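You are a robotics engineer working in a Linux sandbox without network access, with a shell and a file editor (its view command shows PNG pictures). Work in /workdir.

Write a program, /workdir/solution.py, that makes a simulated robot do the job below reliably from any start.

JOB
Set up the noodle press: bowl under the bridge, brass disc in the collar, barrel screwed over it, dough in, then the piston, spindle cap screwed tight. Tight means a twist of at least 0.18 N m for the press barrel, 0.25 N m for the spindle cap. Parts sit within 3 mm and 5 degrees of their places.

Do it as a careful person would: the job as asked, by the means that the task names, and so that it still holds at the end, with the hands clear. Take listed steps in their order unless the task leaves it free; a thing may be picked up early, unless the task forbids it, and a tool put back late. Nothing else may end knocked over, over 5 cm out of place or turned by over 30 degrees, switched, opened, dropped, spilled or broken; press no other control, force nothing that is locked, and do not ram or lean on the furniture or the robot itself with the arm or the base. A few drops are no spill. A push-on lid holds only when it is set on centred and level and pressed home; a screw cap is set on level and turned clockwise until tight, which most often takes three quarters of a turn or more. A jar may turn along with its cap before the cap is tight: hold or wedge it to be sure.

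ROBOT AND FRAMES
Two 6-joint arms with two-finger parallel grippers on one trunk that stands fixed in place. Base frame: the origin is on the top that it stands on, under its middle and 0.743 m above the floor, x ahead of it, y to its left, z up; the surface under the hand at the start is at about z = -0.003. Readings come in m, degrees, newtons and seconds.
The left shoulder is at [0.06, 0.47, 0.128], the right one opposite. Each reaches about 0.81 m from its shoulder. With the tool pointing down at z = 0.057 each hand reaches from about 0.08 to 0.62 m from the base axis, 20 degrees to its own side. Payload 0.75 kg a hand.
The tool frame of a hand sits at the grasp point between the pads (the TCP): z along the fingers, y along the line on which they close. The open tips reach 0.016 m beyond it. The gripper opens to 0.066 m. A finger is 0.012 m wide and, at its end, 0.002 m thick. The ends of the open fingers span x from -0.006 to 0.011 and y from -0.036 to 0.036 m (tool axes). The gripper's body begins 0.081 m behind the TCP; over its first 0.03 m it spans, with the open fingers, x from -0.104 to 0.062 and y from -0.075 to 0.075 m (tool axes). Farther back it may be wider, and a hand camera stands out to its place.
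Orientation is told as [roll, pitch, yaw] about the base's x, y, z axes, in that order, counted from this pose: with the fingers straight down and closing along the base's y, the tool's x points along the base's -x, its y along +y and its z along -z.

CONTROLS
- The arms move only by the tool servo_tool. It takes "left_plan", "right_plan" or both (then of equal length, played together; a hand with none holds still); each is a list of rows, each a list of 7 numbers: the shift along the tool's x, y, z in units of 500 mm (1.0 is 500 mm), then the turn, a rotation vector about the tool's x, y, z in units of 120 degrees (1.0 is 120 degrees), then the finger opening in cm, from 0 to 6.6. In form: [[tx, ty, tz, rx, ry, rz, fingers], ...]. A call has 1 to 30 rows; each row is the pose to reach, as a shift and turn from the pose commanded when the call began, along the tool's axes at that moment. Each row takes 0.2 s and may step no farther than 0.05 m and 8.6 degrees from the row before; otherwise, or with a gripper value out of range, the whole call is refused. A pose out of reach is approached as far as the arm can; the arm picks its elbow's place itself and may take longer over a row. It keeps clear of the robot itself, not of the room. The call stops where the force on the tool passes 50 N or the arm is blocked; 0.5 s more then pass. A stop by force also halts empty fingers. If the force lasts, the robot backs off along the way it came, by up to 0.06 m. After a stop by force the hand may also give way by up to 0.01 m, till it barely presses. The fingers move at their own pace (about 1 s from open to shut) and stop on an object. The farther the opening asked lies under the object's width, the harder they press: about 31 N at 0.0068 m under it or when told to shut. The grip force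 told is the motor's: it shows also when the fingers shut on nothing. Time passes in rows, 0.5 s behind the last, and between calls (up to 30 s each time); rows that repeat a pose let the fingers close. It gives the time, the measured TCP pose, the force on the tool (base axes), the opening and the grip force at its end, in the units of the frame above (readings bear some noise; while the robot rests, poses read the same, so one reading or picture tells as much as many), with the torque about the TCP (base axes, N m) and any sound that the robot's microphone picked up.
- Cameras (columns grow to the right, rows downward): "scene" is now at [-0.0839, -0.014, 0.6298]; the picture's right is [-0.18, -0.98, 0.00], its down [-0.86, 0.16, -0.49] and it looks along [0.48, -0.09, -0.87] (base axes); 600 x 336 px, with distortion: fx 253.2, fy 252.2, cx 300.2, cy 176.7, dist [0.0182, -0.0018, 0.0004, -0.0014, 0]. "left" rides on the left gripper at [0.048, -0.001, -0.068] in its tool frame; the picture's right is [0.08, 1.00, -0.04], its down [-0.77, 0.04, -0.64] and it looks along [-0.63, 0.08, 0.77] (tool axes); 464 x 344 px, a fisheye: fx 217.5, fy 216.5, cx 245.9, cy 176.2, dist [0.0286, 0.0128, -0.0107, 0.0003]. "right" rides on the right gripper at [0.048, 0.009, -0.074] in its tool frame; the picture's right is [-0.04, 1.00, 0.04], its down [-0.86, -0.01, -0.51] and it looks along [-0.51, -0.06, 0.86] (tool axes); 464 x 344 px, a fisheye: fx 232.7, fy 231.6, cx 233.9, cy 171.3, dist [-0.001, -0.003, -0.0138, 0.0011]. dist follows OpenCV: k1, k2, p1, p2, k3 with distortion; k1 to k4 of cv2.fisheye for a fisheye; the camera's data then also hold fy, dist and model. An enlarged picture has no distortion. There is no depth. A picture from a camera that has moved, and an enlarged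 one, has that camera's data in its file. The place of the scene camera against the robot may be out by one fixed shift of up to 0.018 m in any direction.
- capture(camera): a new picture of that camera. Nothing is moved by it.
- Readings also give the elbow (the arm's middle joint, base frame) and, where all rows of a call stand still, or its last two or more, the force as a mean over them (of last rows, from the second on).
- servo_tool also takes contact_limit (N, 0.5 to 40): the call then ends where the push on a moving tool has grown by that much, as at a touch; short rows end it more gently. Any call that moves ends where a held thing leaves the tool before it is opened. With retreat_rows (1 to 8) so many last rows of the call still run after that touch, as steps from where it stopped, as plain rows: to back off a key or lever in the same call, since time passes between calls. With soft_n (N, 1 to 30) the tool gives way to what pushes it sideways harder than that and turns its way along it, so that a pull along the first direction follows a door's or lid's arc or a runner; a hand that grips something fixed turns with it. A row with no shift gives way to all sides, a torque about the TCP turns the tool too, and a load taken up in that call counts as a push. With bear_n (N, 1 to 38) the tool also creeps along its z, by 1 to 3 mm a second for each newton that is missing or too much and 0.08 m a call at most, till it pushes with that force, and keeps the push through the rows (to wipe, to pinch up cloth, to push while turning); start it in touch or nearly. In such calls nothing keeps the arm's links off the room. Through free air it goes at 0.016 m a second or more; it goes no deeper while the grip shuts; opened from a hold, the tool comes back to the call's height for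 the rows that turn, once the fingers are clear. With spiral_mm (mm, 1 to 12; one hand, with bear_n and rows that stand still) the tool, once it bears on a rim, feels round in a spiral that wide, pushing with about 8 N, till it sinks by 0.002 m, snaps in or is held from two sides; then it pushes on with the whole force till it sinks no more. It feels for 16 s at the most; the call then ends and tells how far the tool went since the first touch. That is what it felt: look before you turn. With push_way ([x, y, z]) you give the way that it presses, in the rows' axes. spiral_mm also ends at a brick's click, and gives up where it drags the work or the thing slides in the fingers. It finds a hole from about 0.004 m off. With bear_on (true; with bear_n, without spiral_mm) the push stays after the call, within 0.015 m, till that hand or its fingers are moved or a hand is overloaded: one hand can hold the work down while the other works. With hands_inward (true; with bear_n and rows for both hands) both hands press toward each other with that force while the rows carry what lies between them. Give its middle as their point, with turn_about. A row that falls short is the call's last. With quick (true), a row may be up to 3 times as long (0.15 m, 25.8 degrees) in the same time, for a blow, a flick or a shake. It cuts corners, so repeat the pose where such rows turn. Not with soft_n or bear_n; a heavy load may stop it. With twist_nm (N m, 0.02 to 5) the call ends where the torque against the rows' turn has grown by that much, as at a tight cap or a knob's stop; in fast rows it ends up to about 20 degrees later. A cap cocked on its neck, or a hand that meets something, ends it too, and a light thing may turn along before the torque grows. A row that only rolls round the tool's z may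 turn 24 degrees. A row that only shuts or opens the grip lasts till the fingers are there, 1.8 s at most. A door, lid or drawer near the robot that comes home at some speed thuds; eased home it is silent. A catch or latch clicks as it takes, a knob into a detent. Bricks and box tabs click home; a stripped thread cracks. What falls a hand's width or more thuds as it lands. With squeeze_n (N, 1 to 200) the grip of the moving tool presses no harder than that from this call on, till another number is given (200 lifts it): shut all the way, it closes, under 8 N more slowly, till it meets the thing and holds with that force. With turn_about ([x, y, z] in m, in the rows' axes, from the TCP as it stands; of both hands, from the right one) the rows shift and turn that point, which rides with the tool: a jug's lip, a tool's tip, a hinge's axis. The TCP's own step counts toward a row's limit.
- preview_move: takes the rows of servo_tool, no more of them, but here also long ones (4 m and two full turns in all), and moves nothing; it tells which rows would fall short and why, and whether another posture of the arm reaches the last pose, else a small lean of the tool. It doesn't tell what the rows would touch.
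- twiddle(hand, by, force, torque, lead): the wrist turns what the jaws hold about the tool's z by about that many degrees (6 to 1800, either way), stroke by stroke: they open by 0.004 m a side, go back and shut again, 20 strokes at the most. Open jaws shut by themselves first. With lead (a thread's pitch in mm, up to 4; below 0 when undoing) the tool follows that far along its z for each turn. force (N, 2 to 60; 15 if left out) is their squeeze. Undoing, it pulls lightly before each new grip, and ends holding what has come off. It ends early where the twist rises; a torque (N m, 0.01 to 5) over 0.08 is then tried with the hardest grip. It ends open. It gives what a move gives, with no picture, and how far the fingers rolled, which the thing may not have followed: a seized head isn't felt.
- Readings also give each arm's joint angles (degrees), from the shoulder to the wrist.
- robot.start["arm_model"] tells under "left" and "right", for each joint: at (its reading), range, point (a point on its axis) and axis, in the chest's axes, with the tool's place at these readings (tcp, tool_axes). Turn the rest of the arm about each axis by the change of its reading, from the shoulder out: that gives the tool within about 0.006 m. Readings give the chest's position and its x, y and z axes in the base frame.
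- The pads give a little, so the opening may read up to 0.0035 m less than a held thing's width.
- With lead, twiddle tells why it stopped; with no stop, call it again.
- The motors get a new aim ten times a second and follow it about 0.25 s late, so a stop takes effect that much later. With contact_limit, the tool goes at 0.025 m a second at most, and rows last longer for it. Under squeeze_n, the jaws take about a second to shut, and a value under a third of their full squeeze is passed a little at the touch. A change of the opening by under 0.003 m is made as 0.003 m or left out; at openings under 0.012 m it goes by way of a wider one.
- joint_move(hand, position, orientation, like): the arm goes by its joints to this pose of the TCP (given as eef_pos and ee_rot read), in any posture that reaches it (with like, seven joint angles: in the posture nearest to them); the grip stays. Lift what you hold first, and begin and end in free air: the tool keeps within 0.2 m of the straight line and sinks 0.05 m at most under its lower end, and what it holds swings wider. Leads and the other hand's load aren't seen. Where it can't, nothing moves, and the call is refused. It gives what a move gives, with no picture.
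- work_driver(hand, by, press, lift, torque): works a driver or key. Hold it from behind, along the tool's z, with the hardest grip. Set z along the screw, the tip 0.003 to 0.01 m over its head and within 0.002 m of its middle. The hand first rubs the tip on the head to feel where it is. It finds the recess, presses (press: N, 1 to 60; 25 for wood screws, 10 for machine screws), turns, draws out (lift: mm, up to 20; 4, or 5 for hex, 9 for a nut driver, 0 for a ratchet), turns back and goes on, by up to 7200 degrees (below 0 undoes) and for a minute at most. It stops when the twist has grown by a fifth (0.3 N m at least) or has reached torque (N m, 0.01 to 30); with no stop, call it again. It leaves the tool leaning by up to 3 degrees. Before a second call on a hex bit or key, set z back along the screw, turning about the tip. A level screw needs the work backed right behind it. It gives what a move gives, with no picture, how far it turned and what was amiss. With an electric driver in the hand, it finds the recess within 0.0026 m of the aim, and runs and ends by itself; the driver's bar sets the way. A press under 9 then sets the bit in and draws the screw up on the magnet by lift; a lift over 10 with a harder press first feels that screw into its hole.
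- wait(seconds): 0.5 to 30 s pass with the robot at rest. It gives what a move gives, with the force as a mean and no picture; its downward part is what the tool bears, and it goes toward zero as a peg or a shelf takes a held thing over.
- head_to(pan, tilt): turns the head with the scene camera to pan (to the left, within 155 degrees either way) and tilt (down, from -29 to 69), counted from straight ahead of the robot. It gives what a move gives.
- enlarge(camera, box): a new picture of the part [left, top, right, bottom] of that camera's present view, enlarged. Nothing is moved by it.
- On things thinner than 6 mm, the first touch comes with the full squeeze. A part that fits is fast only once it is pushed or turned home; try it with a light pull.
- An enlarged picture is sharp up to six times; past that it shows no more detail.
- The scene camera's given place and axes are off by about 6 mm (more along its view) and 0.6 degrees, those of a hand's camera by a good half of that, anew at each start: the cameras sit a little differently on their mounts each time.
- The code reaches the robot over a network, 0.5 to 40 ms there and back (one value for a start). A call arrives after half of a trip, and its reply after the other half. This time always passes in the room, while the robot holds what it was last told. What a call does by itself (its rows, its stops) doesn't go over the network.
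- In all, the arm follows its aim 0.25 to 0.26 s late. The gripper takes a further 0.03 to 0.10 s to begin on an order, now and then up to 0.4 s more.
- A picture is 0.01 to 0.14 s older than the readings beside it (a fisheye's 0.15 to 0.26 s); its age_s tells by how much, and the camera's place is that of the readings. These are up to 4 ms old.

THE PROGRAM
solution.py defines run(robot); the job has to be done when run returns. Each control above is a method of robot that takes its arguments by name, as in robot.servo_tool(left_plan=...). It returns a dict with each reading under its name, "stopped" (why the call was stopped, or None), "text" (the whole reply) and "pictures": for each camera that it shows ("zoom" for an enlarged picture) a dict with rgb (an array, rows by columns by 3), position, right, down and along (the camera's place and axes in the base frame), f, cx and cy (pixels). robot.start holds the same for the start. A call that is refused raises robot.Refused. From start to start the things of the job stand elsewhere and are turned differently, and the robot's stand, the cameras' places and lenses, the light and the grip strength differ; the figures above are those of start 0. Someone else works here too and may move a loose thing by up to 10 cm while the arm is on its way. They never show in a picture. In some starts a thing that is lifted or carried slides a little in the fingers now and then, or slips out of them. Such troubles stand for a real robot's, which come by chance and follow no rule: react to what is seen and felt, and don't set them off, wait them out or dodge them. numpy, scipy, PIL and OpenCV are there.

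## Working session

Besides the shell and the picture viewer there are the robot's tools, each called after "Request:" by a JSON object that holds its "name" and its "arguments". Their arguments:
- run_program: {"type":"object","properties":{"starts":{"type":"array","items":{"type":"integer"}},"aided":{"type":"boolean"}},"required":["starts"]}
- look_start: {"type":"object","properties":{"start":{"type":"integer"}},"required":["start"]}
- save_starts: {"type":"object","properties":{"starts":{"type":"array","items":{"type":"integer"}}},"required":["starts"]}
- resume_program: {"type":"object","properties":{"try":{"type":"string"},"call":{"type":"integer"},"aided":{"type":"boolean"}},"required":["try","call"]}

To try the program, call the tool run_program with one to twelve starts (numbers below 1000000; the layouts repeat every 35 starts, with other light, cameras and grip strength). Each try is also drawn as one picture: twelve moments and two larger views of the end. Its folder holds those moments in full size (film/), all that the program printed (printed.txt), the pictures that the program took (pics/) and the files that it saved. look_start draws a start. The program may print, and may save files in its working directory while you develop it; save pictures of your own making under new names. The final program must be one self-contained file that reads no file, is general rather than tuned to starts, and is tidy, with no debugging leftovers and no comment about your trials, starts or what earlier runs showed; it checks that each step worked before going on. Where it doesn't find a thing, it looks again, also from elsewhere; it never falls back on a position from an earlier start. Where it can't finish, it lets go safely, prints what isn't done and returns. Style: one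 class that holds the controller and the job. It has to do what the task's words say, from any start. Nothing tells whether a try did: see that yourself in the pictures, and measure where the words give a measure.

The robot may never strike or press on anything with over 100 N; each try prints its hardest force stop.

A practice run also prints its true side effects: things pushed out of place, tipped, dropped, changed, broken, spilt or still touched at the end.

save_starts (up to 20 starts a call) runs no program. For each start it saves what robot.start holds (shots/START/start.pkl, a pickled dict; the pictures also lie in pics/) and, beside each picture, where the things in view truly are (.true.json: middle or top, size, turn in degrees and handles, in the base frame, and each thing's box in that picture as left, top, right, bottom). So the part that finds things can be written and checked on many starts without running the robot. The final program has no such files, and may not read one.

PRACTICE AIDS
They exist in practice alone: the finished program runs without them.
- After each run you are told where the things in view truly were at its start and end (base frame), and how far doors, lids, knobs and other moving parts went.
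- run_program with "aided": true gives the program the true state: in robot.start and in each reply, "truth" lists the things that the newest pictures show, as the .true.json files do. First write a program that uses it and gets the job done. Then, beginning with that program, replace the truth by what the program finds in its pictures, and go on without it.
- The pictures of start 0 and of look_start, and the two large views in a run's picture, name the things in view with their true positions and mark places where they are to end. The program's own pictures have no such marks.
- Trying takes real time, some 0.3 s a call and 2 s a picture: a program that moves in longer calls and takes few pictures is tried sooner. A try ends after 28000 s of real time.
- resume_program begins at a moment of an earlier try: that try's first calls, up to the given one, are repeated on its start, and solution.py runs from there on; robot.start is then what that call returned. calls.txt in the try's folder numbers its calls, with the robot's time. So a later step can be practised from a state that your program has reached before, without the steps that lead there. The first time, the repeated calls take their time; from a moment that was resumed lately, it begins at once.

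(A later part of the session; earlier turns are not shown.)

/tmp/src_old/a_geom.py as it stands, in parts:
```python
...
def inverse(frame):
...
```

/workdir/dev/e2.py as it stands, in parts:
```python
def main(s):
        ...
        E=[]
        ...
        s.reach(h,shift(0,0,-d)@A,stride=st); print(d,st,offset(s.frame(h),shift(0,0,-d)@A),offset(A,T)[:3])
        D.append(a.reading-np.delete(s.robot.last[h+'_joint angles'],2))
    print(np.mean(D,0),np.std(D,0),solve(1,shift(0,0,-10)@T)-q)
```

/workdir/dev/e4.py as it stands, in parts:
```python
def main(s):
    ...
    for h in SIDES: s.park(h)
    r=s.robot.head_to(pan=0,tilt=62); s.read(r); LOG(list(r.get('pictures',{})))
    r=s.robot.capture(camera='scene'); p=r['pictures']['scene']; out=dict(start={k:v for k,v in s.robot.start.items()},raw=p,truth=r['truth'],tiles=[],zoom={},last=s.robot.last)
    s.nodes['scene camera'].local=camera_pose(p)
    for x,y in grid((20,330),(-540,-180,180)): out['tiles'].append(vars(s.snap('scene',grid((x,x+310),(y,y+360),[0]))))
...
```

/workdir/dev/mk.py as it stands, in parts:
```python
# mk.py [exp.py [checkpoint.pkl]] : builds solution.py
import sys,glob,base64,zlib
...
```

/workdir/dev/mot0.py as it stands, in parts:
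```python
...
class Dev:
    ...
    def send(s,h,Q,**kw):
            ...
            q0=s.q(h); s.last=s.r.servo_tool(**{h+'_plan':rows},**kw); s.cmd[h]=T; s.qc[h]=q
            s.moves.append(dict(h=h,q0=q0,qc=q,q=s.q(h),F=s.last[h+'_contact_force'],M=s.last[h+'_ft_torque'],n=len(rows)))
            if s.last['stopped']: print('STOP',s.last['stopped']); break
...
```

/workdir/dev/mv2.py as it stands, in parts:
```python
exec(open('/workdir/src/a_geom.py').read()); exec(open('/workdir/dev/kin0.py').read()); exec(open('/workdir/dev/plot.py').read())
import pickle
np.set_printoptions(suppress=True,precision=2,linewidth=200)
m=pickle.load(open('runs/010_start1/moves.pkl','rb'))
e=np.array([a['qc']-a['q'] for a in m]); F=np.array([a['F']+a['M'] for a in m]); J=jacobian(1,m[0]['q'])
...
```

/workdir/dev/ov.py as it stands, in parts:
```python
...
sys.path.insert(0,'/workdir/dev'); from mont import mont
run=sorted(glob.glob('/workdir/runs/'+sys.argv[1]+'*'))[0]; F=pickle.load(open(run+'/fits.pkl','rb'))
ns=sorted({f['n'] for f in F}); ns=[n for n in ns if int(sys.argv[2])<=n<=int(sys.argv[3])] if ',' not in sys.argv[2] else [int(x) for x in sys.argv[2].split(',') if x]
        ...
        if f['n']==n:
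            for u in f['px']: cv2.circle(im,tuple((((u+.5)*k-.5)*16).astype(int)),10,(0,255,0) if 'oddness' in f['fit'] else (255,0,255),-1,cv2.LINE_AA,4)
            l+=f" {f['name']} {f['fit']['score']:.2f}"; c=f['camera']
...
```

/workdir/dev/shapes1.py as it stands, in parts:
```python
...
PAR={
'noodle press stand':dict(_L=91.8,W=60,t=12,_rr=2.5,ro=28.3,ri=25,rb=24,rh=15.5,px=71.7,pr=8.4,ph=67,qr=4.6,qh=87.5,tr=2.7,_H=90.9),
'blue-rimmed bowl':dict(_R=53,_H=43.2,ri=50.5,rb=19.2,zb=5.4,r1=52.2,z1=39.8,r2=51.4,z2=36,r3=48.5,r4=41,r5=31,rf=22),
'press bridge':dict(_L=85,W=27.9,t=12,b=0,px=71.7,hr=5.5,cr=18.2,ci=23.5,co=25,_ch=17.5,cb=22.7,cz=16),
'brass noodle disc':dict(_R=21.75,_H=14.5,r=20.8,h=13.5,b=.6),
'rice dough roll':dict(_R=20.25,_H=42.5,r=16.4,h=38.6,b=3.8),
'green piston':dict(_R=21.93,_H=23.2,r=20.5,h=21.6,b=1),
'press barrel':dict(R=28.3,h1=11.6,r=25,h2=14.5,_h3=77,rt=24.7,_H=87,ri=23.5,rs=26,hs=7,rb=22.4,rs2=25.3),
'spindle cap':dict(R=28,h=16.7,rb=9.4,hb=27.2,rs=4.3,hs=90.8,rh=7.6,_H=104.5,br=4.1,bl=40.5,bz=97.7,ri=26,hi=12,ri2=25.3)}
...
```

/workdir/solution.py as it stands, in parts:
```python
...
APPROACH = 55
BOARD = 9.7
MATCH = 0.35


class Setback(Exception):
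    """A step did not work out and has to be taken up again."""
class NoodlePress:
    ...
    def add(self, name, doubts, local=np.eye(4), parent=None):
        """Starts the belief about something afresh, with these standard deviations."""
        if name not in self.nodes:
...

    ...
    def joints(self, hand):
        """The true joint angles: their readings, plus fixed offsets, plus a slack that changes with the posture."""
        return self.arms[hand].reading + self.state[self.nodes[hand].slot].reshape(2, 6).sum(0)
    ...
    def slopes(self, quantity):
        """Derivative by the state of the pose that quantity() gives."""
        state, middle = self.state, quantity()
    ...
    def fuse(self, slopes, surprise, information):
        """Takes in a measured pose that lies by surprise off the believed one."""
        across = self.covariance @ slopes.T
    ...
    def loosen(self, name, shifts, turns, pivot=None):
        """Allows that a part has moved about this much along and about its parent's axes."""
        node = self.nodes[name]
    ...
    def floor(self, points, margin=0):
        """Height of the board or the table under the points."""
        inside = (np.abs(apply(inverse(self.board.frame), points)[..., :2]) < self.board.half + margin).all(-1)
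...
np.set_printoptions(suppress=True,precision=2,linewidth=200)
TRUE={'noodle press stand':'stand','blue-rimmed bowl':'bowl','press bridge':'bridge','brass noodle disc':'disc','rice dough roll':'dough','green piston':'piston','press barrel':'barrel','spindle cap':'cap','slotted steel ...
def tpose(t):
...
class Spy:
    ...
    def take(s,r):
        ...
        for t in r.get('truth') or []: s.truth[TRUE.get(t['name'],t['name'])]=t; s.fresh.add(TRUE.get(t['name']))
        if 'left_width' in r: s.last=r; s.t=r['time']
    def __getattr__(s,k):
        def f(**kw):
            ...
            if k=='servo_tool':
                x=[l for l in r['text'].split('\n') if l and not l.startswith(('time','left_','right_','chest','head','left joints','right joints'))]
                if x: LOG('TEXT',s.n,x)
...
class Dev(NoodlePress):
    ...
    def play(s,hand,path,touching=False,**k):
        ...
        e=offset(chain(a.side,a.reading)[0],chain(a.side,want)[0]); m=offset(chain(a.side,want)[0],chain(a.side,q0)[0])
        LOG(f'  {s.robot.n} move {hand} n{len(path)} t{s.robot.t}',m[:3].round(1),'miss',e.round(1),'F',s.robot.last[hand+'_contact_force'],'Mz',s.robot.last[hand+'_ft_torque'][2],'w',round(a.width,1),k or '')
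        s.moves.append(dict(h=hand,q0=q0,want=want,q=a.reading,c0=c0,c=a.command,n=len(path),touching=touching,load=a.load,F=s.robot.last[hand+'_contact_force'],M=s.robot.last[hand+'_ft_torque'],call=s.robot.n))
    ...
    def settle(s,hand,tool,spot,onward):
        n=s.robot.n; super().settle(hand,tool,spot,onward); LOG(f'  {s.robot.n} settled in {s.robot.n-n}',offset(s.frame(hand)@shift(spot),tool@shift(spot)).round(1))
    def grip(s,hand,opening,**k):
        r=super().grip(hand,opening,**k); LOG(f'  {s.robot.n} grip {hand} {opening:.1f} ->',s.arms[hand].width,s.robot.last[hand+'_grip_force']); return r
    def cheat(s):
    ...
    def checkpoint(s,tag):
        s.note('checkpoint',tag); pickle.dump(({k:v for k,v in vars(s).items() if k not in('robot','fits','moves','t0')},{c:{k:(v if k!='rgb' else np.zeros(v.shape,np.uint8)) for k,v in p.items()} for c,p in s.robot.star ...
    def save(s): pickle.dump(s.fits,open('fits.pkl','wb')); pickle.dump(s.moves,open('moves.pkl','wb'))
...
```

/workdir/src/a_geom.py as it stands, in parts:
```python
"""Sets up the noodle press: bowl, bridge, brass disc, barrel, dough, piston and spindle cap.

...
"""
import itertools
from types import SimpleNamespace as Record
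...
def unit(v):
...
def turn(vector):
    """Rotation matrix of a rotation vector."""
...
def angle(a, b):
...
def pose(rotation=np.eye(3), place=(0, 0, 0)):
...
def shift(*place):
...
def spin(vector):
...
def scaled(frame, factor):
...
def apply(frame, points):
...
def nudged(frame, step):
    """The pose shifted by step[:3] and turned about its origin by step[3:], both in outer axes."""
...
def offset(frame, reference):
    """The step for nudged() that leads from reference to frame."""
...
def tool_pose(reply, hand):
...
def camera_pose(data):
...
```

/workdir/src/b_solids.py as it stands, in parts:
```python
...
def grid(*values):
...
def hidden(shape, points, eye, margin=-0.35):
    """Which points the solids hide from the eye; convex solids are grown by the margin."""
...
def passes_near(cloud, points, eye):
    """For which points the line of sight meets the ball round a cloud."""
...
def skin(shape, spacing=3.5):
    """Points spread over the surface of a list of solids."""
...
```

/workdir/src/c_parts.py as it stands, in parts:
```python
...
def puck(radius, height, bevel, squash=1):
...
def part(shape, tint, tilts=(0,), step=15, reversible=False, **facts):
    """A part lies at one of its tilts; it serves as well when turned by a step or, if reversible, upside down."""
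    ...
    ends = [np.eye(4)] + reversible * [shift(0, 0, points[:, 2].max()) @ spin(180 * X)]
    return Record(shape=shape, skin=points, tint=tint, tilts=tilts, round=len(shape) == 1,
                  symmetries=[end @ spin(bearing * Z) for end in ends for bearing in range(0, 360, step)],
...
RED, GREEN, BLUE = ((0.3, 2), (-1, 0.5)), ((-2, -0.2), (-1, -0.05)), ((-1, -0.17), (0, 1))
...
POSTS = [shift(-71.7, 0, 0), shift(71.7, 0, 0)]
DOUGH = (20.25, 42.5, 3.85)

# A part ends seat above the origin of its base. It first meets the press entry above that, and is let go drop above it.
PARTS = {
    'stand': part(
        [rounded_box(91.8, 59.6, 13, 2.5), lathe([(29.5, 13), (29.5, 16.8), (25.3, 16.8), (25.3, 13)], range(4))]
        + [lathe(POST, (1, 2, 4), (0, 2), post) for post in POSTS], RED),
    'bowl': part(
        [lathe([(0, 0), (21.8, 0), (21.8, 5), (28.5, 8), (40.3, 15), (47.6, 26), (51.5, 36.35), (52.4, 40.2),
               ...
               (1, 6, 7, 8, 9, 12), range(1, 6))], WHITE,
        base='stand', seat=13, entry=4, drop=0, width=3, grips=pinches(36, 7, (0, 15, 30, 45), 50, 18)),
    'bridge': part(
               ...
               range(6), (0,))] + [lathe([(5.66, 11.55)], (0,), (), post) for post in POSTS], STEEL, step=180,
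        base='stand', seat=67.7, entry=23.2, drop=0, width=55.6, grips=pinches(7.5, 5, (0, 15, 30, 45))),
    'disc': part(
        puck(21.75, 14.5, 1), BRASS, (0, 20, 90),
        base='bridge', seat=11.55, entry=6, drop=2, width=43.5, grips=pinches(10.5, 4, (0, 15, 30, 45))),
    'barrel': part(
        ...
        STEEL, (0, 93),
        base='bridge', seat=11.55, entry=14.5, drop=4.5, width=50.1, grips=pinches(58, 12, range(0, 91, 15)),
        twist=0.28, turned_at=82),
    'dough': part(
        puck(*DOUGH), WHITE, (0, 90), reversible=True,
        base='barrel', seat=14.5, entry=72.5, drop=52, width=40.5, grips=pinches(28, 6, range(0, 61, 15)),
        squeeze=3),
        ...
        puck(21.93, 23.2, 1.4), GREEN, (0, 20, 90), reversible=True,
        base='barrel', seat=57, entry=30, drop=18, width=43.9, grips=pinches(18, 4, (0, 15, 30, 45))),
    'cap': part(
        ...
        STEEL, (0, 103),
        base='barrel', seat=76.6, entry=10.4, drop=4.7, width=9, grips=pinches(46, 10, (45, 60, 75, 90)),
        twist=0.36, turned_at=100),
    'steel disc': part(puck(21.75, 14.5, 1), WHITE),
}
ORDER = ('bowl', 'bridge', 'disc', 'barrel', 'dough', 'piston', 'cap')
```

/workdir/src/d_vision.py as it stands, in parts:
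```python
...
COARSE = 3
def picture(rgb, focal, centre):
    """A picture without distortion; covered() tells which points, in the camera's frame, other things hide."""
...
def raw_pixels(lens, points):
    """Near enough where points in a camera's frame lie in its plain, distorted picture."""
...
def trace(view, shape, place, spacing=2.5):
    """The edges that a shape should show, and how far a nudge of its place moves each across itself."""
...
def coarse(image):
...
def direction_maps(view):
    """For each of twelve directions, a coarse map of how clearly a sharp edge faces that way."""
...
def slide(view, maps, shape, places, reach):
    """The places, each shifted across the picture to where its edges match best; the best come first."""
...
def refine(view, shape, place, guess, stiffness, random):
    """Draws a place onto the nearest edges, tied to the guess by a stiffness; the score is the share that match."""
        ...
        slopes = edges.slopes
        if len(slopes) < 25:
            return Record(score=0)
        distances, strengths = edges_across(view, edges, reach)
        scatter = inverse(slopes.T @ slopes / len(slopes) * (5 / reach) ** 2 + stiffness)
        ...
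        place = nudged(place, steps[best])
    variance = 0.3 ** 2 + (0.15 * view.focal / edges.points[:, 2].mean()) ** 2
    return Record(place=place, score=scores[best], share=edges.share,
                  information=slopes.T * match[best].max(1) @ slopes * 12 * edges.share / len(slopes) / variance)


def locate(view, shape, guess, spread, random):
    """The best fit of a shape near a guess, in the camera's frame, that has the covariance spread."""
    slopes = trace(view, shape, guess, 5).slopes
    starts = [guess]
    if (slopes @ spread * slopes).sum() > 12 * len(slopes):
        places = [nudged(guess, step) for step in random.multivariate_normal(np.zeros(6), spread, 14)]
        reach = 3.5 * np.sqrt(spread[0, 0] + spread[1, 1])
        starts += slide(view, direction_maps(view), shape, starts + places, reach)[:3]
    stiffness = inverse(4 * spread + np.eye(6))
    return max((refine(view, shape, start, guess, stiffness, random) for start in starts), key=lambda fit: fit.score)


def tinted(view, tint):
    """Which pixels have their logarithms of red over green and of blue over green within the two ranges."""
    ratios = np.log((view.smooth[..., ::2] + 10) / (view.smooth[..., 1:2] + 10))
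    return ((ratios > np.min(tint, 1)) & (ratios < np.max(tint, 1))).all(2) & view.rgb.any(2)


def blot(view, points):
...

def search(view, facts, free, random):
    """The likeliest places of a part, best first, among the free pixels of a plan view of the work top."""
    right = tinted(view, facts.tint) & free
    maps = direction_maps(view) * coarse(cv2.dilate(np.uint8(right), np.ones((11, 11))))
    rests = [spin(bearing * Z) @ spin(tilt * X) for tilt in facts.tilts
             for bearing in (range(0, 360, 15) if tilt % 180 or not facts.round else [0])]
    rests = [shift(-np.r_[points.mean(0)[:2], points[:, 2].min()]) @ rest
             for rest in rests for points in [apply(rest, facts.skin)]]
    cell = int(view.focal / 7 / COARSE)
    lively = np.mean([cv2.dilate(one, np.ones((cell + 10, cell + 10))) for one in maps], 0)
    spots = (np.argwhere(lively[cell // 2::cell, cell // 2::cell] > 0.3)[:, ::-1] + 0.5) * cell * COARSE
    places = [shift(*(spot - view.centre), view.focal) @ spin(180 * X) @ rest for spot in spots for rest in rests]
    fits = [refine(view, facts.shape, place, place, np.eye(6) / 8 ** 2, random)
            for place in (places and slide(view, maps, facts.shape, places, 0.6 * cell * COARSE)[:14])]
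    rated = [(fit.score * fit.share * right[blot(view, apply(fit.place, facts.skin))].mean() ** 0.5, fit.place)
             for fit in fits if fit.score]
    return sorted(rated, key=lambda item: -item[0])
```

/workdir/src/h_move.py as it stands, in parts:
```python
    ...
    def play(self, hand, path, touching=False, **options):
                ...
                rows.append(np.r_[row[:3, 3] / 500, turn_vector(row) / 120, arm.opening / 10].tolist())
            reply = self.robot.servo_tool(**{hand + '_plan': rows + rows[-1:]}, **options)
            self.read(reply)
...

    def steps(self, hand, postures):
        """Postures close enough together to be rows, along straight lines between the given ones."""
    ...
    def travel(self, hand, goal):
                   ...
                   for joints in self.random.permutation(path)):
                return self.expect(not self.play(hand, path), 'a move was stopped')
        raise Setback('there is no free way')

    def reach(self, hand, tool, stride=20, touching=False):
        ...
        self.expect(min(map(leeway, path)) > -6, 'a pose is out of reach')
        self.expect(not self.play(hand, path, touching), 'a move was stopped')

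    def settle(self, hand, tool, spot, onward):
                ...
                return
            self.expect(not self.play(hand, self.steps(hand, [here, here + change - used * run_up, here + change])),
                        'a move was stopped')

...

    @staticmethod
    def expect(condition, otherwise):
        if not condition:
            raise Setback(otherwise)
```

```bash
cd /workdir && python3 - <<'E'
s=open('src/d_vision.py').read()
s=s.replace('''        if len(slopes) < 25:
            return Record(score=0)
''','''        if len(slopes) < 25 or edges.share < 0.12:
            return Record(place=place, score=0, share=0, information=np.zeros((6, 6)))
''')
a=s.index('    variance = 0.3'); b=s.index('def tinted')
s=s[:a]+'''    variance = 0.3 ** 2 + (0.15 * view.focal / edges.points[:, 2].mean()) ** 2
    information = slopes.T * match[best].max(1) @ slopes * 12 * edges.share / len(slopes) / variance
    return Record(place=place, score=scores[best], share=edges.share,
                  information=information @ inverse(np.eye(6) + 0.15 ** 2 * information))


def locate(view, shape, guess, spread, random):
    """The best fit of a shape near a guess, in the camera's frame, that has the covariance spread.

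    A fit well outside that spread, as of a part that has slid, has to match clearly better to win.
    """
    wide = spread + np.diag(np.square([3, 3, 3, 4, 4, 4]))
    places = [guess] + [nudged(guess, step) for step in random.multivariate_normal(np.zeros(6), wide, 20)]
    starts = slide(view, direction_maps(view), shape, places, 3.5 * np.sqrt(wide[0, 0] + wide[1, 1]))[:3]
    fits = [refine(view, shape, guess, guess, inverse(4 * spread + np.eye(6)), random)]
    fits += [refine(view, shape, start, guess, inverse(4 * wide), random) for start in starts]
    for fit in fits:
        fit.surprise = offset(fit.place, guess)
        fit.oddness = fit.surprise @ fit.information @ inverse(np.eye(6) + spread @ fit.information) @ fit.surprise
    return max(fits, key=lambda fit: fit.score - 0.002 * min(fit.oddness, 40))


'''+s[b:]
a=s.index('def search')
s=s[:a]+'''def search(view, facts, free, random):
    """The likely places of a part, best first, among the free pixels of a plan view of the work top."""
    right = tinted(view, facts.tint) & free
    maps = direction_maps(view) * coarse(cv2.dilate(np.uint8(right), np.ones((11, 11))))
    rests = [spin(bearing * Z) @ spin(tilt * X) for tilt in facts.tilts
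             for bearing in (range(0, 360, 15) if tilt or len(facts.shape) > 1 else [0])]
    rests = [shift(-np.r_[points.mean(0)[:2], points[:, 2].min()]) @ rest
             for rest in rests for points in [apply(rest, facts.skin)]]
    cell = int(view.focal / 7 / COARSE)
    lively = np.mean([cv2.dilate(one, np.ones((cell + 10, cell + 10))) for one in maps], 0)
    spots = (np.argwhere(lively[cell // 2::cell, cell // 2::cell] > 0.55)[:, ::-1] + 0.5) * cell * COARSE
    places = [shift(*(spot - view.centre), view.focal) @ spin(180 * X) @ rest for spot in spots for rest in rests]
    rated = []
    for place in places and slide(view, maps, facts.shape, places, 0.6 * cell * COARSE)[:24]:
        ray = 20 * unit(np.r_[place[:3, 3], 0, 0, 0])
        fit = refine(view, facts.shape, place, place, inverse(8 ** 2 * np.eye(6) + np.outer(ray, ray)), random)
        points = apply(fit.place, facts.skin)
        rating = fit.score * fit.share * right[blot(view, points)].mean() ** 0.5
        if rating > 0.35:
            rated.append((rating - 0.003 * np.ptp(points[:, 2]), fit.place))
    return [place for _, place in sorted(rated, key=lambda item: -item[0])]
'''
open('src/d_vision.py','w').write(s)
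s=open('src/c_parts.py').read(); open('src/c_parts.py','w').write(s.replace(" round=len(shape) == 1,",""))
E
cat > src/f_belief.py <<'E'


# ---------------------------------------------------------------- the controller and the job

APPROACH = 55
BOARD = 9.7
MATCH = 0.45
SETBACKS = 14


class NoodlePress:
    """A step that does not work out raises RuntimeError; run() then makes room, looks round and takes it up again."""

    def __init__(self, robot):
        self.robot = robot
        self.random = np.random.default_rng(0)
        self.state, self.covariance, self.nodes = np.zeros(0), np.zeros((0, 0)), {}
        self.board = Record(top=BOARD, rays=None, sides=np.zeros((1, 3)))
        self.todo = list(ORDER)
        self.missed = []
        self.add('size', [2.5])
        self.arms = {}
        for hand, side in SIDES.items():
            tool = tool_pose(robot.start, hand)
            self.arms[hand] = Record(side=side, reading=solve(side, tool), command=solve(side, tool), opening=66,
                                     width=66, load=None, calibrated=False)
            self.add(hand, [0.8, 1, 1, 2, 2, 2, *SLACK])
            self.add(hand + ' camera', [2.5, 2.5, 2.5, 0.3, 0.3, 0.3],
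                     inverse(tool) @ camera_pose(robot.start['pictures'][hand]), hand)
        robot.head_to(pan=0, tilt=62)
        self.add('scene camera', [7, 7, 9, 0.5, 0.5, 0.5], camera_pose(robot.capture(camera='scene')['pictures']['scene']))

    @staticmethod
    def expect(condition, otherwise):
        if not condition:
            raise RuntimeError(otherwise)

    # ------------------------------------------------------------ belief: a Kalman filter over a tree of frames

    def add(self, name, doubts, local=np.eye(4), parent=None):
        """Starts the belief about something afresh, with these standard deviations."""
        if name not in self.nodes:
            self.nodes[name] = Record(slot=slice(len(self.state), len(self.state) + len(doubts)))
            self.state, self.covariance = np.pad(self.state, (0, len(doubts))), np.pad(self.covariance, (0, len(doubts)))
        node = self.nodes[name]
        node.local, node.parent, node.known = local, parent, True
        self.state[node.slot] = self.covariance[node.slot] = self.covariance[:, node.slot] = 0
        self.covariance[node.slot, node.slot] = np.diag(np.square(doubts))

    def size(self):
        return 1 + self.state[0] / 100

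    def joints(self, hand):
        """The true joint angles: their readings, plus fixed offsets, plus a slack that changes with the posture."""
        return self.arms[hand].reading + self.state[self.nodes[hand].slot].reshape(2, 6).sum(0)

    def frame(self, name, within=None):
        if within:
            return inverse(self.frame(within)) @ self.frame(name)
        if name in SIDES:
            return chain(SIDES[name], self.joints(name))[0]
        node = self.nodes[name]
        local = nudged(node.local, self.state[node.slot])
        return self.frame(node.parent) @ local if node.parent else local

    def slopes(self, quantity):
        """Derivative by the state of the pose that quantity() gives."""
        state, middle = self.state, quantity()
        result = np.zeros((6, len(state)))
        for i, step in enumerate(np.eye(len(state)) * 0.01):
            self.state = state + step
            moved = quantity()
            if not np.array_equal(moved, middle):
                result[:, i] = offset(moved, middle) / 0.01
        self.state = state
        return result

    def fuse(self, slopes, surprise, information):
        """Takes in a measured pose that lies by surprise off the believed one."""
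        across = self.covariance @ slopes.T
        gain = across @ information @ inverse(np.eye(6) + slopes @ across @ information)
        self.state = self.state + gain @ surprise
        self.covariance -= gain @ across.T
        self.covariance = (self.covariance + self.covariance.T) / 2

    def attach(self, name, parent, symmetry=np.eye(4)):
        """From now on the part moves with the parent; its axes are counted anew by one of its symmetries."""
        node, symmetry = self.nodes[name], scaled(symmetry, self.size())
        change = np.eye(len(self.state))
        change[node.slot] = self.slopes(lambda: self.frame(name, parent) @ symmetry)
        self.covariance = change @ self.covariance @ change.T
        node.local, node.parent, self.state[node.slot] = self.frame(name, parent) @ symmetry, parent, 0

    def loosen(self, name, shifts, turns):
        """Allows that a part has moved about this much along and about its parent's axes."""
        node = self.nodes[name]
        steps = np.diag(np.r_[np.ones(3) * shifts, np.ones(3) * turns])
        if node.parent in SIDES:
            steps[3:, :3] = np.cross(np.radians(steps[3:, 3:]), self.frame(name, node.parent)[:3, 3] - 10 * Z)
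        self.covariance[node.slot, node.slot] += steps.T @ steps

    def read(self, reply):
        for hand, arm in self.arms.items():
            reading, told = solve(arm.side, tool_pose(reply, hand)), np.delete(reply[hand + '_joint angles'], 2)
            reading = reading if np.abs(reading - told).max() < 1 else told
            kept = np.exp(-0.005 - np.abs(reading - arm.reading).max() / 30)
            slack = slice(self.nodes[hand].slot.start + 6, self.nodes[hand].slot.stop)
            self.state[slack] *= kept
            self.covariance[slack] *= kept
            self.covariance[:, slack] *= kept
            self.covariance[slack, slack] += (1 - kept ** 2) * np.diag(np.square(SLACK))
            arm.reading, arm.width = reading, 1000 * reply[hand + '_width']

    def parts(self, but=()):
        """The parts whose places are known."""
        return [name for name in PARTS if name in self.nodes and self.nodes[name].known and name not in but]

    def points(self, name, within=None):
        return apply(self.frame(name, within), PARTS[name].skin * self.size())

    def shape(self, name):
        hand = self.nodes[name].parent
        if name == 'dough' and hand in SIDES:
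            return puck(*DOUGH, np.clip((self.arms[hand].width + 0.5) / self.span(name, 0), 0.5, 1))
        return PARTS[name].shape

    def floor(self, points, margin=0):
        """Height of the board or the table under the points."""
        return self.board.top - BOARD * (points[:, :2] @ self.board.sides[:, :2].T + self.board.sides[:, 2] > margin).any(1)
E
cat > src/g_look.py <<'E'

    # ------------------------------------------------------------ looking

    def snap(self, camera, points):
        """An enlarged picture round the points; None if they are out of view."""
        lens = self.robot.start['pictures'][camera]
        points = apply(inverse(self.frame(camera + ' camera')), points)
        pixels = raw_pixels(lens, points)
        per_mm = lens['f'] / norm(points.mean(0))
        middle, half = (pixels.max(0) + pixels.min(0)) / 2, np.ptp(pixels, axis=0) / 2 + 8 * per_mm
        half = np.maximum(half, max(50 * per_mm, 30))
        low, high = (np.clip(middle + k * half, 0, lens['rgb'].shape[1::-1]).astype(int) for k in (-1, 1))
        if (high - low).min() < 20:
            return None
        try:
            data = self.robot.enlarge(camera=camera, box=np.r_[low, high].tolist())['pictures']['zoom']
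        except self.robot.Refused:
            return None
        return picture(data['rgb'], data['f'], (data['cx'], data['cy']))

    def cover(self, eye, name, postures=None):
        """A function that tells which points the arms and the other parts hide from the eye."""
        postures = {hand: self.joints(hand) for hand in SIDES} | (postures or {})
        balls = np.vstack([arm_balls(arm.side, postures[hand], arm.width) for hand, arm in self.arms.items()])
        others = [(other, inverse(self.frame(other)) / self.size()) for other in self.parts(but=[name])]

        def covered(points):
            result = behind_balls(balls, points, eye, 2)
            for other, inward in others:
                ends, start = apply(inward, points), apply(inward, eye)
                near = ~result & passes_near(PARTS[other].skin, ends, start)
                if near.any():
                    result[near] = hidden(self.shape(other), ends[near], start)
            return result
        return covered

    def sighting(self, camera, name):
        """The pose in a camera's frame at which a part of nominal size would look like the real one."""
        return scaled(self.frame(name, camera + ' camera'), 1 / self.size())

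    def measure(self, camera, view, name):
        """Fits a part to a picture near where it is believed to be, and takes that in if it matches."""
        eye, size = self.frame(camera + ' camera'), self.size()
        covered = self.cover(eye[:3, 3], name)
        view.covered = lambda points: covered(apply(eye, points * size))
        slopes = self.slopes(lambda: self.sighting(camera, name))
        fit = locate(view, self.shape(name), self.sighting(camera, name), slopes @ self.covariance @ slopes.T, self.random)
        moved = fit.oddness > 25
        fit.good = fit.score >= MATCH + 0.08 * moved
        if fit.good:
            if moved:
                self.loosen(name, norm(fit.surprise[:3]), norm(fit.surprise[3:]))
            self.fuse(slopes, fit.surprise, fit.information)
        return fit

    def look(self, camera, *names, margin=0):
        """Measures parts in one picture; tells whether it showed them all."""
        points = np.vstack([self.points(name)[::7] for name in names])
        view = self.snap(camera, points + margin * unit(points - points.mean(0)))
        return bool(view) and all([self.measure(camera, view, name).good for name in names])

    def vantages(self, hand, centre):
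        """Postures in which a hand's camera has a point in view, ahead of the fingertips."""
        found = []
        for bearing, dip, roll, distance in grid(range(0, 360, 20), (25, 45, 70), (0, 90, 180, 270), (110, 180, 280)):
            tool = shift(centre) @ spin(bearing * Z) @ spin((90 + dip) * Y) @ spin(roll * Z) @ shift(-25, 0, -distance)
            joints = solve(SIDES[hand], tool)
            if leeway(joints) > 8:
                found.append(Record(joints=joints, dip=dip, distance=distance, eye=apply(tool, (50, 0, -72))))
        return found

    def calibrate(self, hand):
        """Looks at the stand from postures that differ widely, which shows how arm and camera are off."""
        room, taken, seen = self.room(hand), [], 0
        choices = [choice.joints for choice in self.vantages(hand, self.points('stand').mean(0))
                   if choice.dip > 30 and self.clearance(hand, room, choice.joints) > 40]
        while seen < 3:
            self.expect(choices and len(taken) < seen + 3, 'the stand is not seen')
            here = self.joints(hand)
            taken.append(max(choices, key=lambda joints: -0.4 * np.abs(joints - here).max() + min(
                [np.abs(joints - other).clip(max=80).sum() for other in taken], default=0)))
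            self.travel(hand, taken[-1])
            seen += self.look(hand, 'stand', margin=15 if seen else 45)
        self.arms[hand].calibrated = True

    def watch(self, hand, centre, *names, dip=25):
        """Takes a free hand to where its camera shows the parts well, looking down by about dip, and measures them."""
        def effort(choice):
            return choice.distance / 200 + abs(choice.dip - dip) / 60 + np.abs(choice.joints - here).max() / 150
        room, here, choices = self.room(hand), self.joints(hand), []
        for choice in sorted(self.vantages(hand, centre), key=effort):
            if len(choices) < 24 and self.clearance(hand, room, choice.joints) > 35:
                choice.blocked = sum(self.cover(choice.eye, name, {hand: choice.joints})(self.points(name)[::11]).mean()
                                     for name in names)
                choices.append(choice)
        choices.sort(key=lambda choice: effort(choice) + 3 * choice.blocked)
        for _ in range(3):
            if choices:
                self.travel(hand, choices[0].joints)
                if self.look(hand, *names, margin=5):
                    return True
                choices = [choice for choice in choices if angle(choice.eye - centre, choices[0].eye - centre) > 20]
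        return False

    # ------------------------------------------------------------ finding

    def plan_view(self, camera):
        """The work top as seen straight down from a camera's place, at a pixel to the millimetre."""
        eye, top, (far, left) = self.frame(camera + ' camera'), self.board.top, WORKTOP
        rgb = np.zeros((far, 2 * left, 3), np.uint8)
        flat = inverse(eye)[:3] @ [[0, -1, far], [-1, 0, left], [0, 0, top], [0, 0, 1]]
        for x, y in grid((0, far / 2), (-left, -left / 3, left / 3)):
            tile = self.snap(camera, grid((x, x + far / 2), (y, y + left * 2 / 3), [top]))
            if tile:
                warp = np.vstack([tile.focal * flat[:2] + np.outer(tile.centre, flat[2]), flat[2]])
                cv2.warpPerspective(tile.rgb, warp, rgb.shape[1::-1], rgb, cv2.INTER_LINEAR | cv2.WARP_INVERSE_MAP,
                                    cv2.BORDER_TRANSPARENT)
        view = picture(rgb, eye[2, 3] - top, (left - eye[1, 3], far - eye[0, 3]))
        view.frame = pose(-np.c_[Y, X, Z], eye[:3, 3])
        return view

    def find_board(self, view):
        """Notes in which directions the scene camera sees the corners of the blue board."""
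        _, labels, stats, _ = cv2.connectedComponentsWithStats(
            cv2.morphologyEx(np.uint8(tinted(view, BLUE)), cv2.MORPH_OPEN, np.ones((9, 9))))
        pixels = np.argwhere((stats[:, cv2.CC_STAT_AREA] > 20000)[labels] & (labels > 0))
        self.expect(len(pixels), 'the board is not seen')
        corners = cv2.boxPoints(cv2.minAreaRect(np.float32(pixels[:, ::-1]))) - view.centre
        self.board.rays = apply(inverse(self.frame('scene camera')) @ view.frame, np.c_[corners, [view.focal] * 4])

    def level_board(self):
        """Puts the board at the height that the stand's feet show."""
        eye = self.frame('scene camera')
        rays, points = self.board.rays @ eye[:3, :3].T, self.points('stand')
        for _ in range(2):
            self.board.sides = ConvexHull(eye[:2, 3] + rays[:, :2] / rays[:, 2:] * (self.board.top - eye[2, 3])).equations
            self.board.top += (points[:, 2] - self.floor(points)).min()

    def seek(self, camera, names):
        """Searches all of the work top that a camera sees for the parts, the large ones first."""
        view = self.plan_view(camera)
        if self.board.rays is None:
            self.find_board(view)
        for name in sorted(names, key=lambda name: -len(PARTS[name].skin)):
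            free = np.ones(view.rgb.shape[:2], bool)
            for other in self.parts():
                free &= ~(blot(view, apply(inverse(view.frame), self.points(other))) & tinted(view, PARTS[other].tint))
            places = [view.frame @ scaled(place, self.size()) for place in search(view, PARTS[name], free, self.random)]
            for place in [place for place in places if cdist([place[:3, 3]], TRUNK[:, :3]).min() > 90][:2]:
                self.add(name, [15, 15, 15, 6, 6, 6], place)
                self.nodes[name].known = self.look(camera, name, margin=10)
                if self.nodes[name].known:
                    break

    def survey(self):
        """Makes sure of the loose parts. What is not where it was is sought, if need be with the hands' cameras too."""
        def missing():
            return [name for name in PARTS if name not in self.parts()]
        for name in self.parts():
            if not self.nodes[name].parent:
                self.loosen(name, 0.5, 0.5)
                self.nodes[name].known = self.look('scene', name, margin=10)
        if missing():
            self.seek('scene', [name for name in missing() if self.missed.count(name) % 3 < 2])
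        for waist, hand in itertools.product((55, 25), SIDES):
            if {'stand', self.todo[0]} & set(missing()):
                self.travel(hand, LOOKOUT + [waist, 0, 0, 0, 0, 0])
                self.seek(hand, missing())
                self.park(hand)
        for name in ('stand', self.todo[0]):
            self.expect(name not in missing(), f'the {name} is not found')
        self.level_board()
E
python3 - <<'E'
def sub(f,a,b):
    s=open(f).read(); assert a in s,(f,a); open(f,'w').write(s.replace(a,b,1))
sub('src/f_belief.py','BOARD = 9.7\n','BOARD = 9.7\nWORKTOP = (660, 570)\n')
sub('src/e_arm.py','TRUNK =','LOOKOUT = np.array([0.0, -10, 85, 0, 90, 0])\nTRUNK =')
sub('src/h_move.py','''

    @staticmethod
    def expect(condition, otherwise):
        if not condition:
            raise Setback(otherwise)
''','\n')
sub('src/h_move.py',"raise Setback(","raise RuntimeError(")
sub('src/h_move.py',"return self.expect(not self.play(hand, path), 'a move was stopped')","return self.move(hand, path)")
sub('src/h_move.py',"self.expect(not self.play(hand, path, touching), 'a move was stopped')","self.move(hand, path, touching)")
sub('src/h_move.py',"""self.expect(not self.play(hand, self.steps(hand, [here, here + change - used * run_up, here + change])),
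                        'a move was stopped')""","self.move(hand, self.steps(hand, [here, here + change - used * run_up, here + change]))")
sub('src/h_move.py',"    def steps(","""    def move(self, hand, path, touching=False):
        stopped = self.play(hand, path, touching)
        self.expect(not stopped, stopped)
        self.expect(not self.arms[hand].load or self.holding(hand), f'the {self.arms[hand].load} has slipped out')

    def steps(""")
E
cat > src/i_job.py <<'E'

    # ------------------------------------------------------------ planning grips

    def seat(self, name, above=0):
        return self.frame(PARTS[name].base) @ shift(0, 0, (PARTS[name].seat + above) * self.size())

    def seated(self, name, above, aside, tilt=4):
        """Whether a part is believed to be no farther than that from its seat."""
        place = inverse(self.seat(name)) @ self.frame(name)
        return -4 < place[2, 3] < above and norm(place[:2, 3]) < aside and angle(place[:3, 2], Z) < tilt

    def span(self, name, spare):
        """The opening that leaves this much to spare on either side of a part."""
        return min(66, PARTS[name].width * self.size() + 2 * spare)

    def strain(self, hand, room, tool, opening, rise):
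        """How awkward it is to work at a tool pose, to rise from it and to back off; infinite if that can't be done."""
        postures = [solve(SIDES[hand], tool)]
        if leeway(postures[0]) < 0:
            return np.inf
        postures += [solve(SIDES[hand], tool @ shift(0, 0, -back)) for back in (15, APPROACH)]
        postures.append(solve(SIDES[hand], shift(0, 0, rise) @ tool))
        free = min(map(leeway, postures))
        if free < 0 or np.ptp(postures, axis=0).max() > 45:
            return np.inf
        gap = min(self.clearance(hand, room, joints, opening) for joints in postures[:3])
        if gap < -1:
            return np.inf
        return 3 * np.exp(-gap / 2) + np.exp(-free / 8) + np.square(postures[0][[3, 5]] / 180).sum()

    def holds(self, name, place, rise=40, present=False):
        """For each hand and lean, the easiest way to hold a part at a place."""
        best, size = {}, self.size()
        for hand in SIDES:
            room = self.room(hand, but=[] if present else [name], partner=False)
            for (lean, grip), symmetry in itertools.product(PARTS[name].grips.items(), PARTS[name].symmetries):
                grip = scaled(symmetry @ grip, size)
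                cost = self.strain(hand, room, place @ grip, self.span(name, 7 if present else 4), rise)
                if cost < best.get((hand, lean), Record(cost=np.inf)).cost:
                    best[hand, lean] = Record(hand=hand, grip=grip, symmetry=symmetry, cost=cost)
        return best

    @staticmethod
    def leg(takes, puts):
        """The cheapest hold that serves at both ends of a carry, with its cost."""
        return min(((take.cost + puts[key].cost + (key[1] / 40) ** 2, take) for key, take in takes.items() if key in puts),
                   key=lambda item: item[0], default=(np.inf, None))

    def free_spots(self, name):
        """A few places well apart on the board where a part can stand clear of the others, the roomiest first."""
        radius = norm(PARTS[name].skin[:, :2], axis=1).max() * self.size()
        spots = grid(range(160, 480, 15), range(-300, 301, 15), [self.board.top])
        spots = spots[self.floor(spots, -min(radius, 40) - 10) == self.board.top]
        gaps = self.room('left', but=[name]).tree.query(spots + 20 * Z)[0] - radius
        order, chosen = np.argsort(np.abs(spots[:, 1]) / 10 - gaps.clip(max=70)), []
        for spot in spots[order[gaps[order] > 12]]:
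            if len(chosen) < 7 and all(norm(spot - other) > 70 for other in chosen):
                chosen.append(spot)
        return [shift(spot) for spot in chosen]

    def route(self, name):
        """How to take up a part, and where to stand it for a new grip if it can't go straight to its seat."""
        facts = PARTS[name]
        takes = self.holds(name, self.frame(name), present=True)
        puts = self.holds(name, self.seat(name, facts.drop), facts.entry - facts.drop + 30)
        routes = [(*self.leg(takes, puts), None)]
        if takes and routes[0][0] > 7:
            for spot in self.free_spots(name):
                stops = self.holds(name, spot)
                cost, hold = self.leg(takes, stops)
                routes.append((cost + self.leg(stops, puts)[0] + 2, hold, spot))
        return min(routes, key=lambda route: route[0])

    # ------------------------------------------------------------ handling

    def holding(self, hand):
        arm = self.arms[hand]
        return 0.45 * self.span(arm.load, 0) < arm.width < self.span(arm.load, 2)

    def sight(self, hand, name, margin):
        """Makes sure with a hand's camera that a part is still where the hand is going."""
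        self.loosen(name, 0.7, 1)
        if not self.look(hand, name, margin=margin):
            self.attach(name, None)
            self.nodes[name].known = False
            self.missed.append(name)
            raise RuntimeError(f'the {name} is not where it was')

    def pick(self, name, hold):
        hand, arm = hold.hand, self.arms[hold.hand]
        self.travel(hand, solve(arm.side, self.frame(name) @ hold.grip @ shift(0, 0, -APPROACH)))
        self.sight(hand, name, 20)
        for other in self.parts(but=[name]):
            if cdist(self.points(other)[::9], self.points(name)[::9]).min() < 45:
                self.look(hand, other, margin=10)
        arm.opening = self.span(name, 7)
        self.expect(self.clearance(hand, self.room(hand), solve(arm.side, self.frame(name) @ hold.grip), arm.opening) > -2,
                    f'there is no room to take the {name} this way')
        self.reach(hand, self.frame(name) @ hold.grip @ shift(0, 0, -32))
        self.sight(hand, name, 5)
        tool = self.frame(name) @ hold.grip
        self.settle(hand, tool @ shift(0, 0, -28), 10 * Z, tool[:3, 2])
        self.reach(hand, tool, stride=7)
        self.grip(hand, 0, squeeze_n=PARTS[name].squeeze)
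        self.attach(name, hand, hold.symmetry)
        self.loosen(name, 1.5, 4)
        arm.load = name
        self.expect(self.holding(hand), f'the {name} is not in the hand')
        self.reach(hand, shift(0, 0, 40) @ self.frame(hand), stride=10)
        self.look(hand, name, margin=10)

    def carry(self, hand, place, rise):
        """Brings the held part to rise above a place, turned as suits the arm."""
        name, room, here = self.arms[hand].load, self.room(hand, partner=False), self.joints(hand)
        rated = []
        for symmetry in PARTS[name].symmetries:
            tool = place @ inverse(self.frame(name, hand) @ scaled(symmetry, self.size()))
            joints = solve(SIDES[hand], shift(rise * place[:3, 2]) @ tool)
            rated.append((self.strain(hand, room, shift(0, 0, 4) @ tool, self.span(name, 4), rise - 4)
                          + np.abs(joints - here).max() / 200, symmetry, joints))
        cost, symmetry, joints = min(rated, key=lambda item: item[0])
        self.expect(cost < np.inf, f'the {name} is held awkwardly')
        self.attach(name, hand, symmetry)
        self.travel(hand, joints)
        self.loosen(name, [1, 0.3, 1], [1, 3, 1])

    def lower(self, hand, place, clear):
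        """Lines the held part up at clear above a place, and sets it down there."""
        name = self.arms[hand].load
        tool, up = place @ self.frame(hand, name), place[:3, 2]
        self.settle(hand, shift(clear * up) @ tool, self.frame(name, hand)[:3, 3], -up)
        self.reach(hand, shift(-2 * up) @ tool, stride=4, touching=True)

    def release(self, hand):
        arm = self.arms[hand]
        name, arm.load = arm.load, None
        self.attach(name, None)
        self.grip(hand, max(self.span(name, 4), arm.width + 6), squeeze_n=200)
        self.loosen(name, 1.5, 2)
        self.reach(hand, self.frame(hand) @ shift(0, 0, -APPROACH + 10), stride=10)

    def set_down(self, hand, spot):
        self.carry(hand, spot, 35)
        self.look(hand, self.arms[hand].load, margin=10)
        self.lower(hand, spot, 12)
        self.release(hand)

    def insert(self, hand):
        """Puts the held part in its seat, while the other hand's camera watches from the side."""
        name, other = self.arms[hand].load, OTHER[hand]
        facts = PARTS[name]
        self.carry(hand, self.seat(name, facts.drop), facts.entry - facts.drop + 30)
        self.look(hand, name, margin=10)
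        self.expect(self.watch(other, self.seat(name, facts.entry)[:3, 3], facts.base, name),
                    f'the {name} is not seen over the press')
        for _ in range(4):
            self.reach(hand, self.seat(name, facts.entry + 10) @ self.frame(hand, name), stride=8)
            self.loosen(name, 0.3, 0.5)
            for camera in (hand, other):
                self.look(camera, facts.base, name)
            self.lower(hand, self.seat(name, facts.drop), facts.entry - facts.drop + 5)
            self.jostle(name)
            if self.look(other, facts.base, name) and self.seated(name, facts.drop + 2.5, facts.play, 6):
                break
            self.reach(hand, shift(0, 0, 5) @ self.frame(hand), stride=3)
            self.jostle(name)
        else:
            raise RuntimeError(f'the {name} does not go in')
        self.release(hand)
        self.expect(self.confirm(name, other, hand), f'the {name} does not sit right')

    def jostle(self, name):
        """Allows for the play that a touch takes up, in a part and in what is under it."""
        self.loosen(name, 0.4, 0.8)
        self.loosen('stand', [0.3, 0.3, 0.05], [0.1, 0.1, 0.3])
        if 'bridge' not in self.todo:
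            self.loosen('bridge', [0.3, 0.3, 0.1], 0.4)

    def confirm(self, name, beside, above):
        """Checks with the cameras of two hands that a part that was let go sits in its seat."""
        facts = PARTS[name]
        self.jostle(name)
        self.look(beside, facts.base)
        seen = self.look(beside, name)
        if facts.drop > 10 and not (seen and not self.seated(name, 6, facts.play)):
            self.add(name, [1, 1, 1.5, 1.5, 1.5, 1], shift(0, 0, facts.seat * self.size()), facts.base)
            seen = self.watch(above, self.seat(name, facts.entry)[:3, 3], name, dip=90)
        else:
            seen = self.look(above, facts.base, name) or seen
        good = seen and self.seated(name, 2.5 + bool(facts.twist) * facts.drop, facts.play + 0.4)
        self.attach(name, facts.base if good else None)
        self.nodes[name].known = seen
        return good
E
cat > src/j_screw.py <<'E'

    # ------------------------------------------------------------ screwing

    def plan_stroke(self, name):
        """The hand and the grips, 6 degrees apart, of the best clockwise stroke on a part that stands on its thread.

        The barrel is pinched, so a leaning hand swings round it. The cap's bar is only driven by the fingers' edges,
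        so a leaning hand just rolls.
        """
        place, rated = self.pivot(name), []
        for hand in SIDES:
            room = self.room(hand, but=[name], partner=False)
            x, y, _ = -apply(inverse(place), shoulder(SIDES[hand]))
            for lean in (0, 10, 20, 30):
                tilt, run, before = spin((180 - lean) * Y), [], None
                for step in range(0, 720, 6):
                    if name == 'cap':
                        grip = spin(np.degrees(np.arctan2(y, x)) * Z) @ tilt @ spin(step * Z)
                    else:
                        grip = spin(-step * Z) @ tilt
                    joints, back = (solve(SIDES[hand], place @ grip @ shift(0, 0, -d)) for d in (0, 32))
                    if min(leeway(joints), leeway(back)) < 0 or self.clearance(hand, room, joints) < 5:
                        run = []
                        continue
                    run = run + [grip] if run and np.abs(joints - before).max() < 20 else [grip]
                    before = joints
                    rated.append((len(run) - lean / 2, hand, run))
        self.expect(rated, f'the {name} is out of reach')
        return max(rated, key=lambda item: item[0])[1:]

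    def pivot(self, name):
        """The point at which a part is turned, with the axes of what it is screwed onto."""
        return pose(self.seat(name)[:3, :3], apply(self.frame(name), PARTS[name].turned_at * self.size() * Z))

    def stroke(self, hand, name, grips):
        """From above the first grip, turns a part through the grips; tells whether its twist stopped the hand."""
        arm, pivot, pinched = self.arms[hand], self.pivot(name), name == 'barrel'
        tool = pivot @ grips[0]
        self.settle(hand, tool @ shift(0, 0, -28), 10 * Z, tool[:3, 2])
        self.reach(hand, tool, stride=7)
        if pinched:
            self.grip(hand, 0, squeeze_n=200)
        path = np.array([solve(arm.side, pivot @ shift(0, 0, -pinched * (2 + i * PITCH / 60)) @ grip)
                         for i, grip in enumerate(grips)])
        stopped = self.play(hand, path, touching=True, twist_nm=PARTS[name].twist)
        turned = 6 * np.abs(path - self.joints(hand)).max(1).argmin() - (0 if pinched else 22)
        self.grip(hand, 66 if pinched else 44)
        self.reach(hand, self.frame(hand) @ shift(0, 0, -32), stride=10)
        self.attach(name, PARTS[name].base, spin(-turned * Z) @ shift(0, 0, -turned * PITCH / 360))
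        self.loosen(name, [0, 0, 1], [0, 0, 10])
        self.jostle(name)
        return 'torque' in (stopped or '')

    def screw(self, name):
        """Turns a part until it is seen to be down on its seat and the twist is felt."""
        facts = PARTS[name]
        hand, grips = self.plan_stroke(name)
        arm, other = self.arms[hand], OTHER[hand]
        for count in range(facts.strokes):
            first = 0
            if name == 'cap':
                bar = self.frame(name, facts.base)[:3, 0]
                first = np.argmin([abs(grip[:3, 1] @ bar) for grip in grips[:30]])
            arm.opening = 26 if name == 'cap' else 66
            self.travel(hand, solve(arm.side, self.pivot(name) @ grips[first] @ shift(0, 0, -32 if count else -45)))
            if not count:
                self.expect(self.watch(other, self.frame(name)[:3, 3], facts.base, name), f'the {name} is not seen')
            self.look(hand, name)
            tight = self.stroke(hand, name, grips[first:])
            self.look(hand, name)
            if not self.look(other, facts.base, name):
                self.expect(self.watch(other, self.frame(name)[:3, 3], facts.base, name), f'the {name} is not seen')
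            if tight and self.seated(name, 1.5, 2.5):
                return
        self.attach(name, None)
        raise RuntimeError(f'the {name} does not get tight')

    # ------------------------------------------------------------ the job

    def advance(self):
        """Takes the next step: gets to know an arm, hands a part on, puts it in or screws it tight."""
        self.survey()
        for hand, arm in self.arms.items():
            if not arm.calibrated:
                return self.calibrate(hand)
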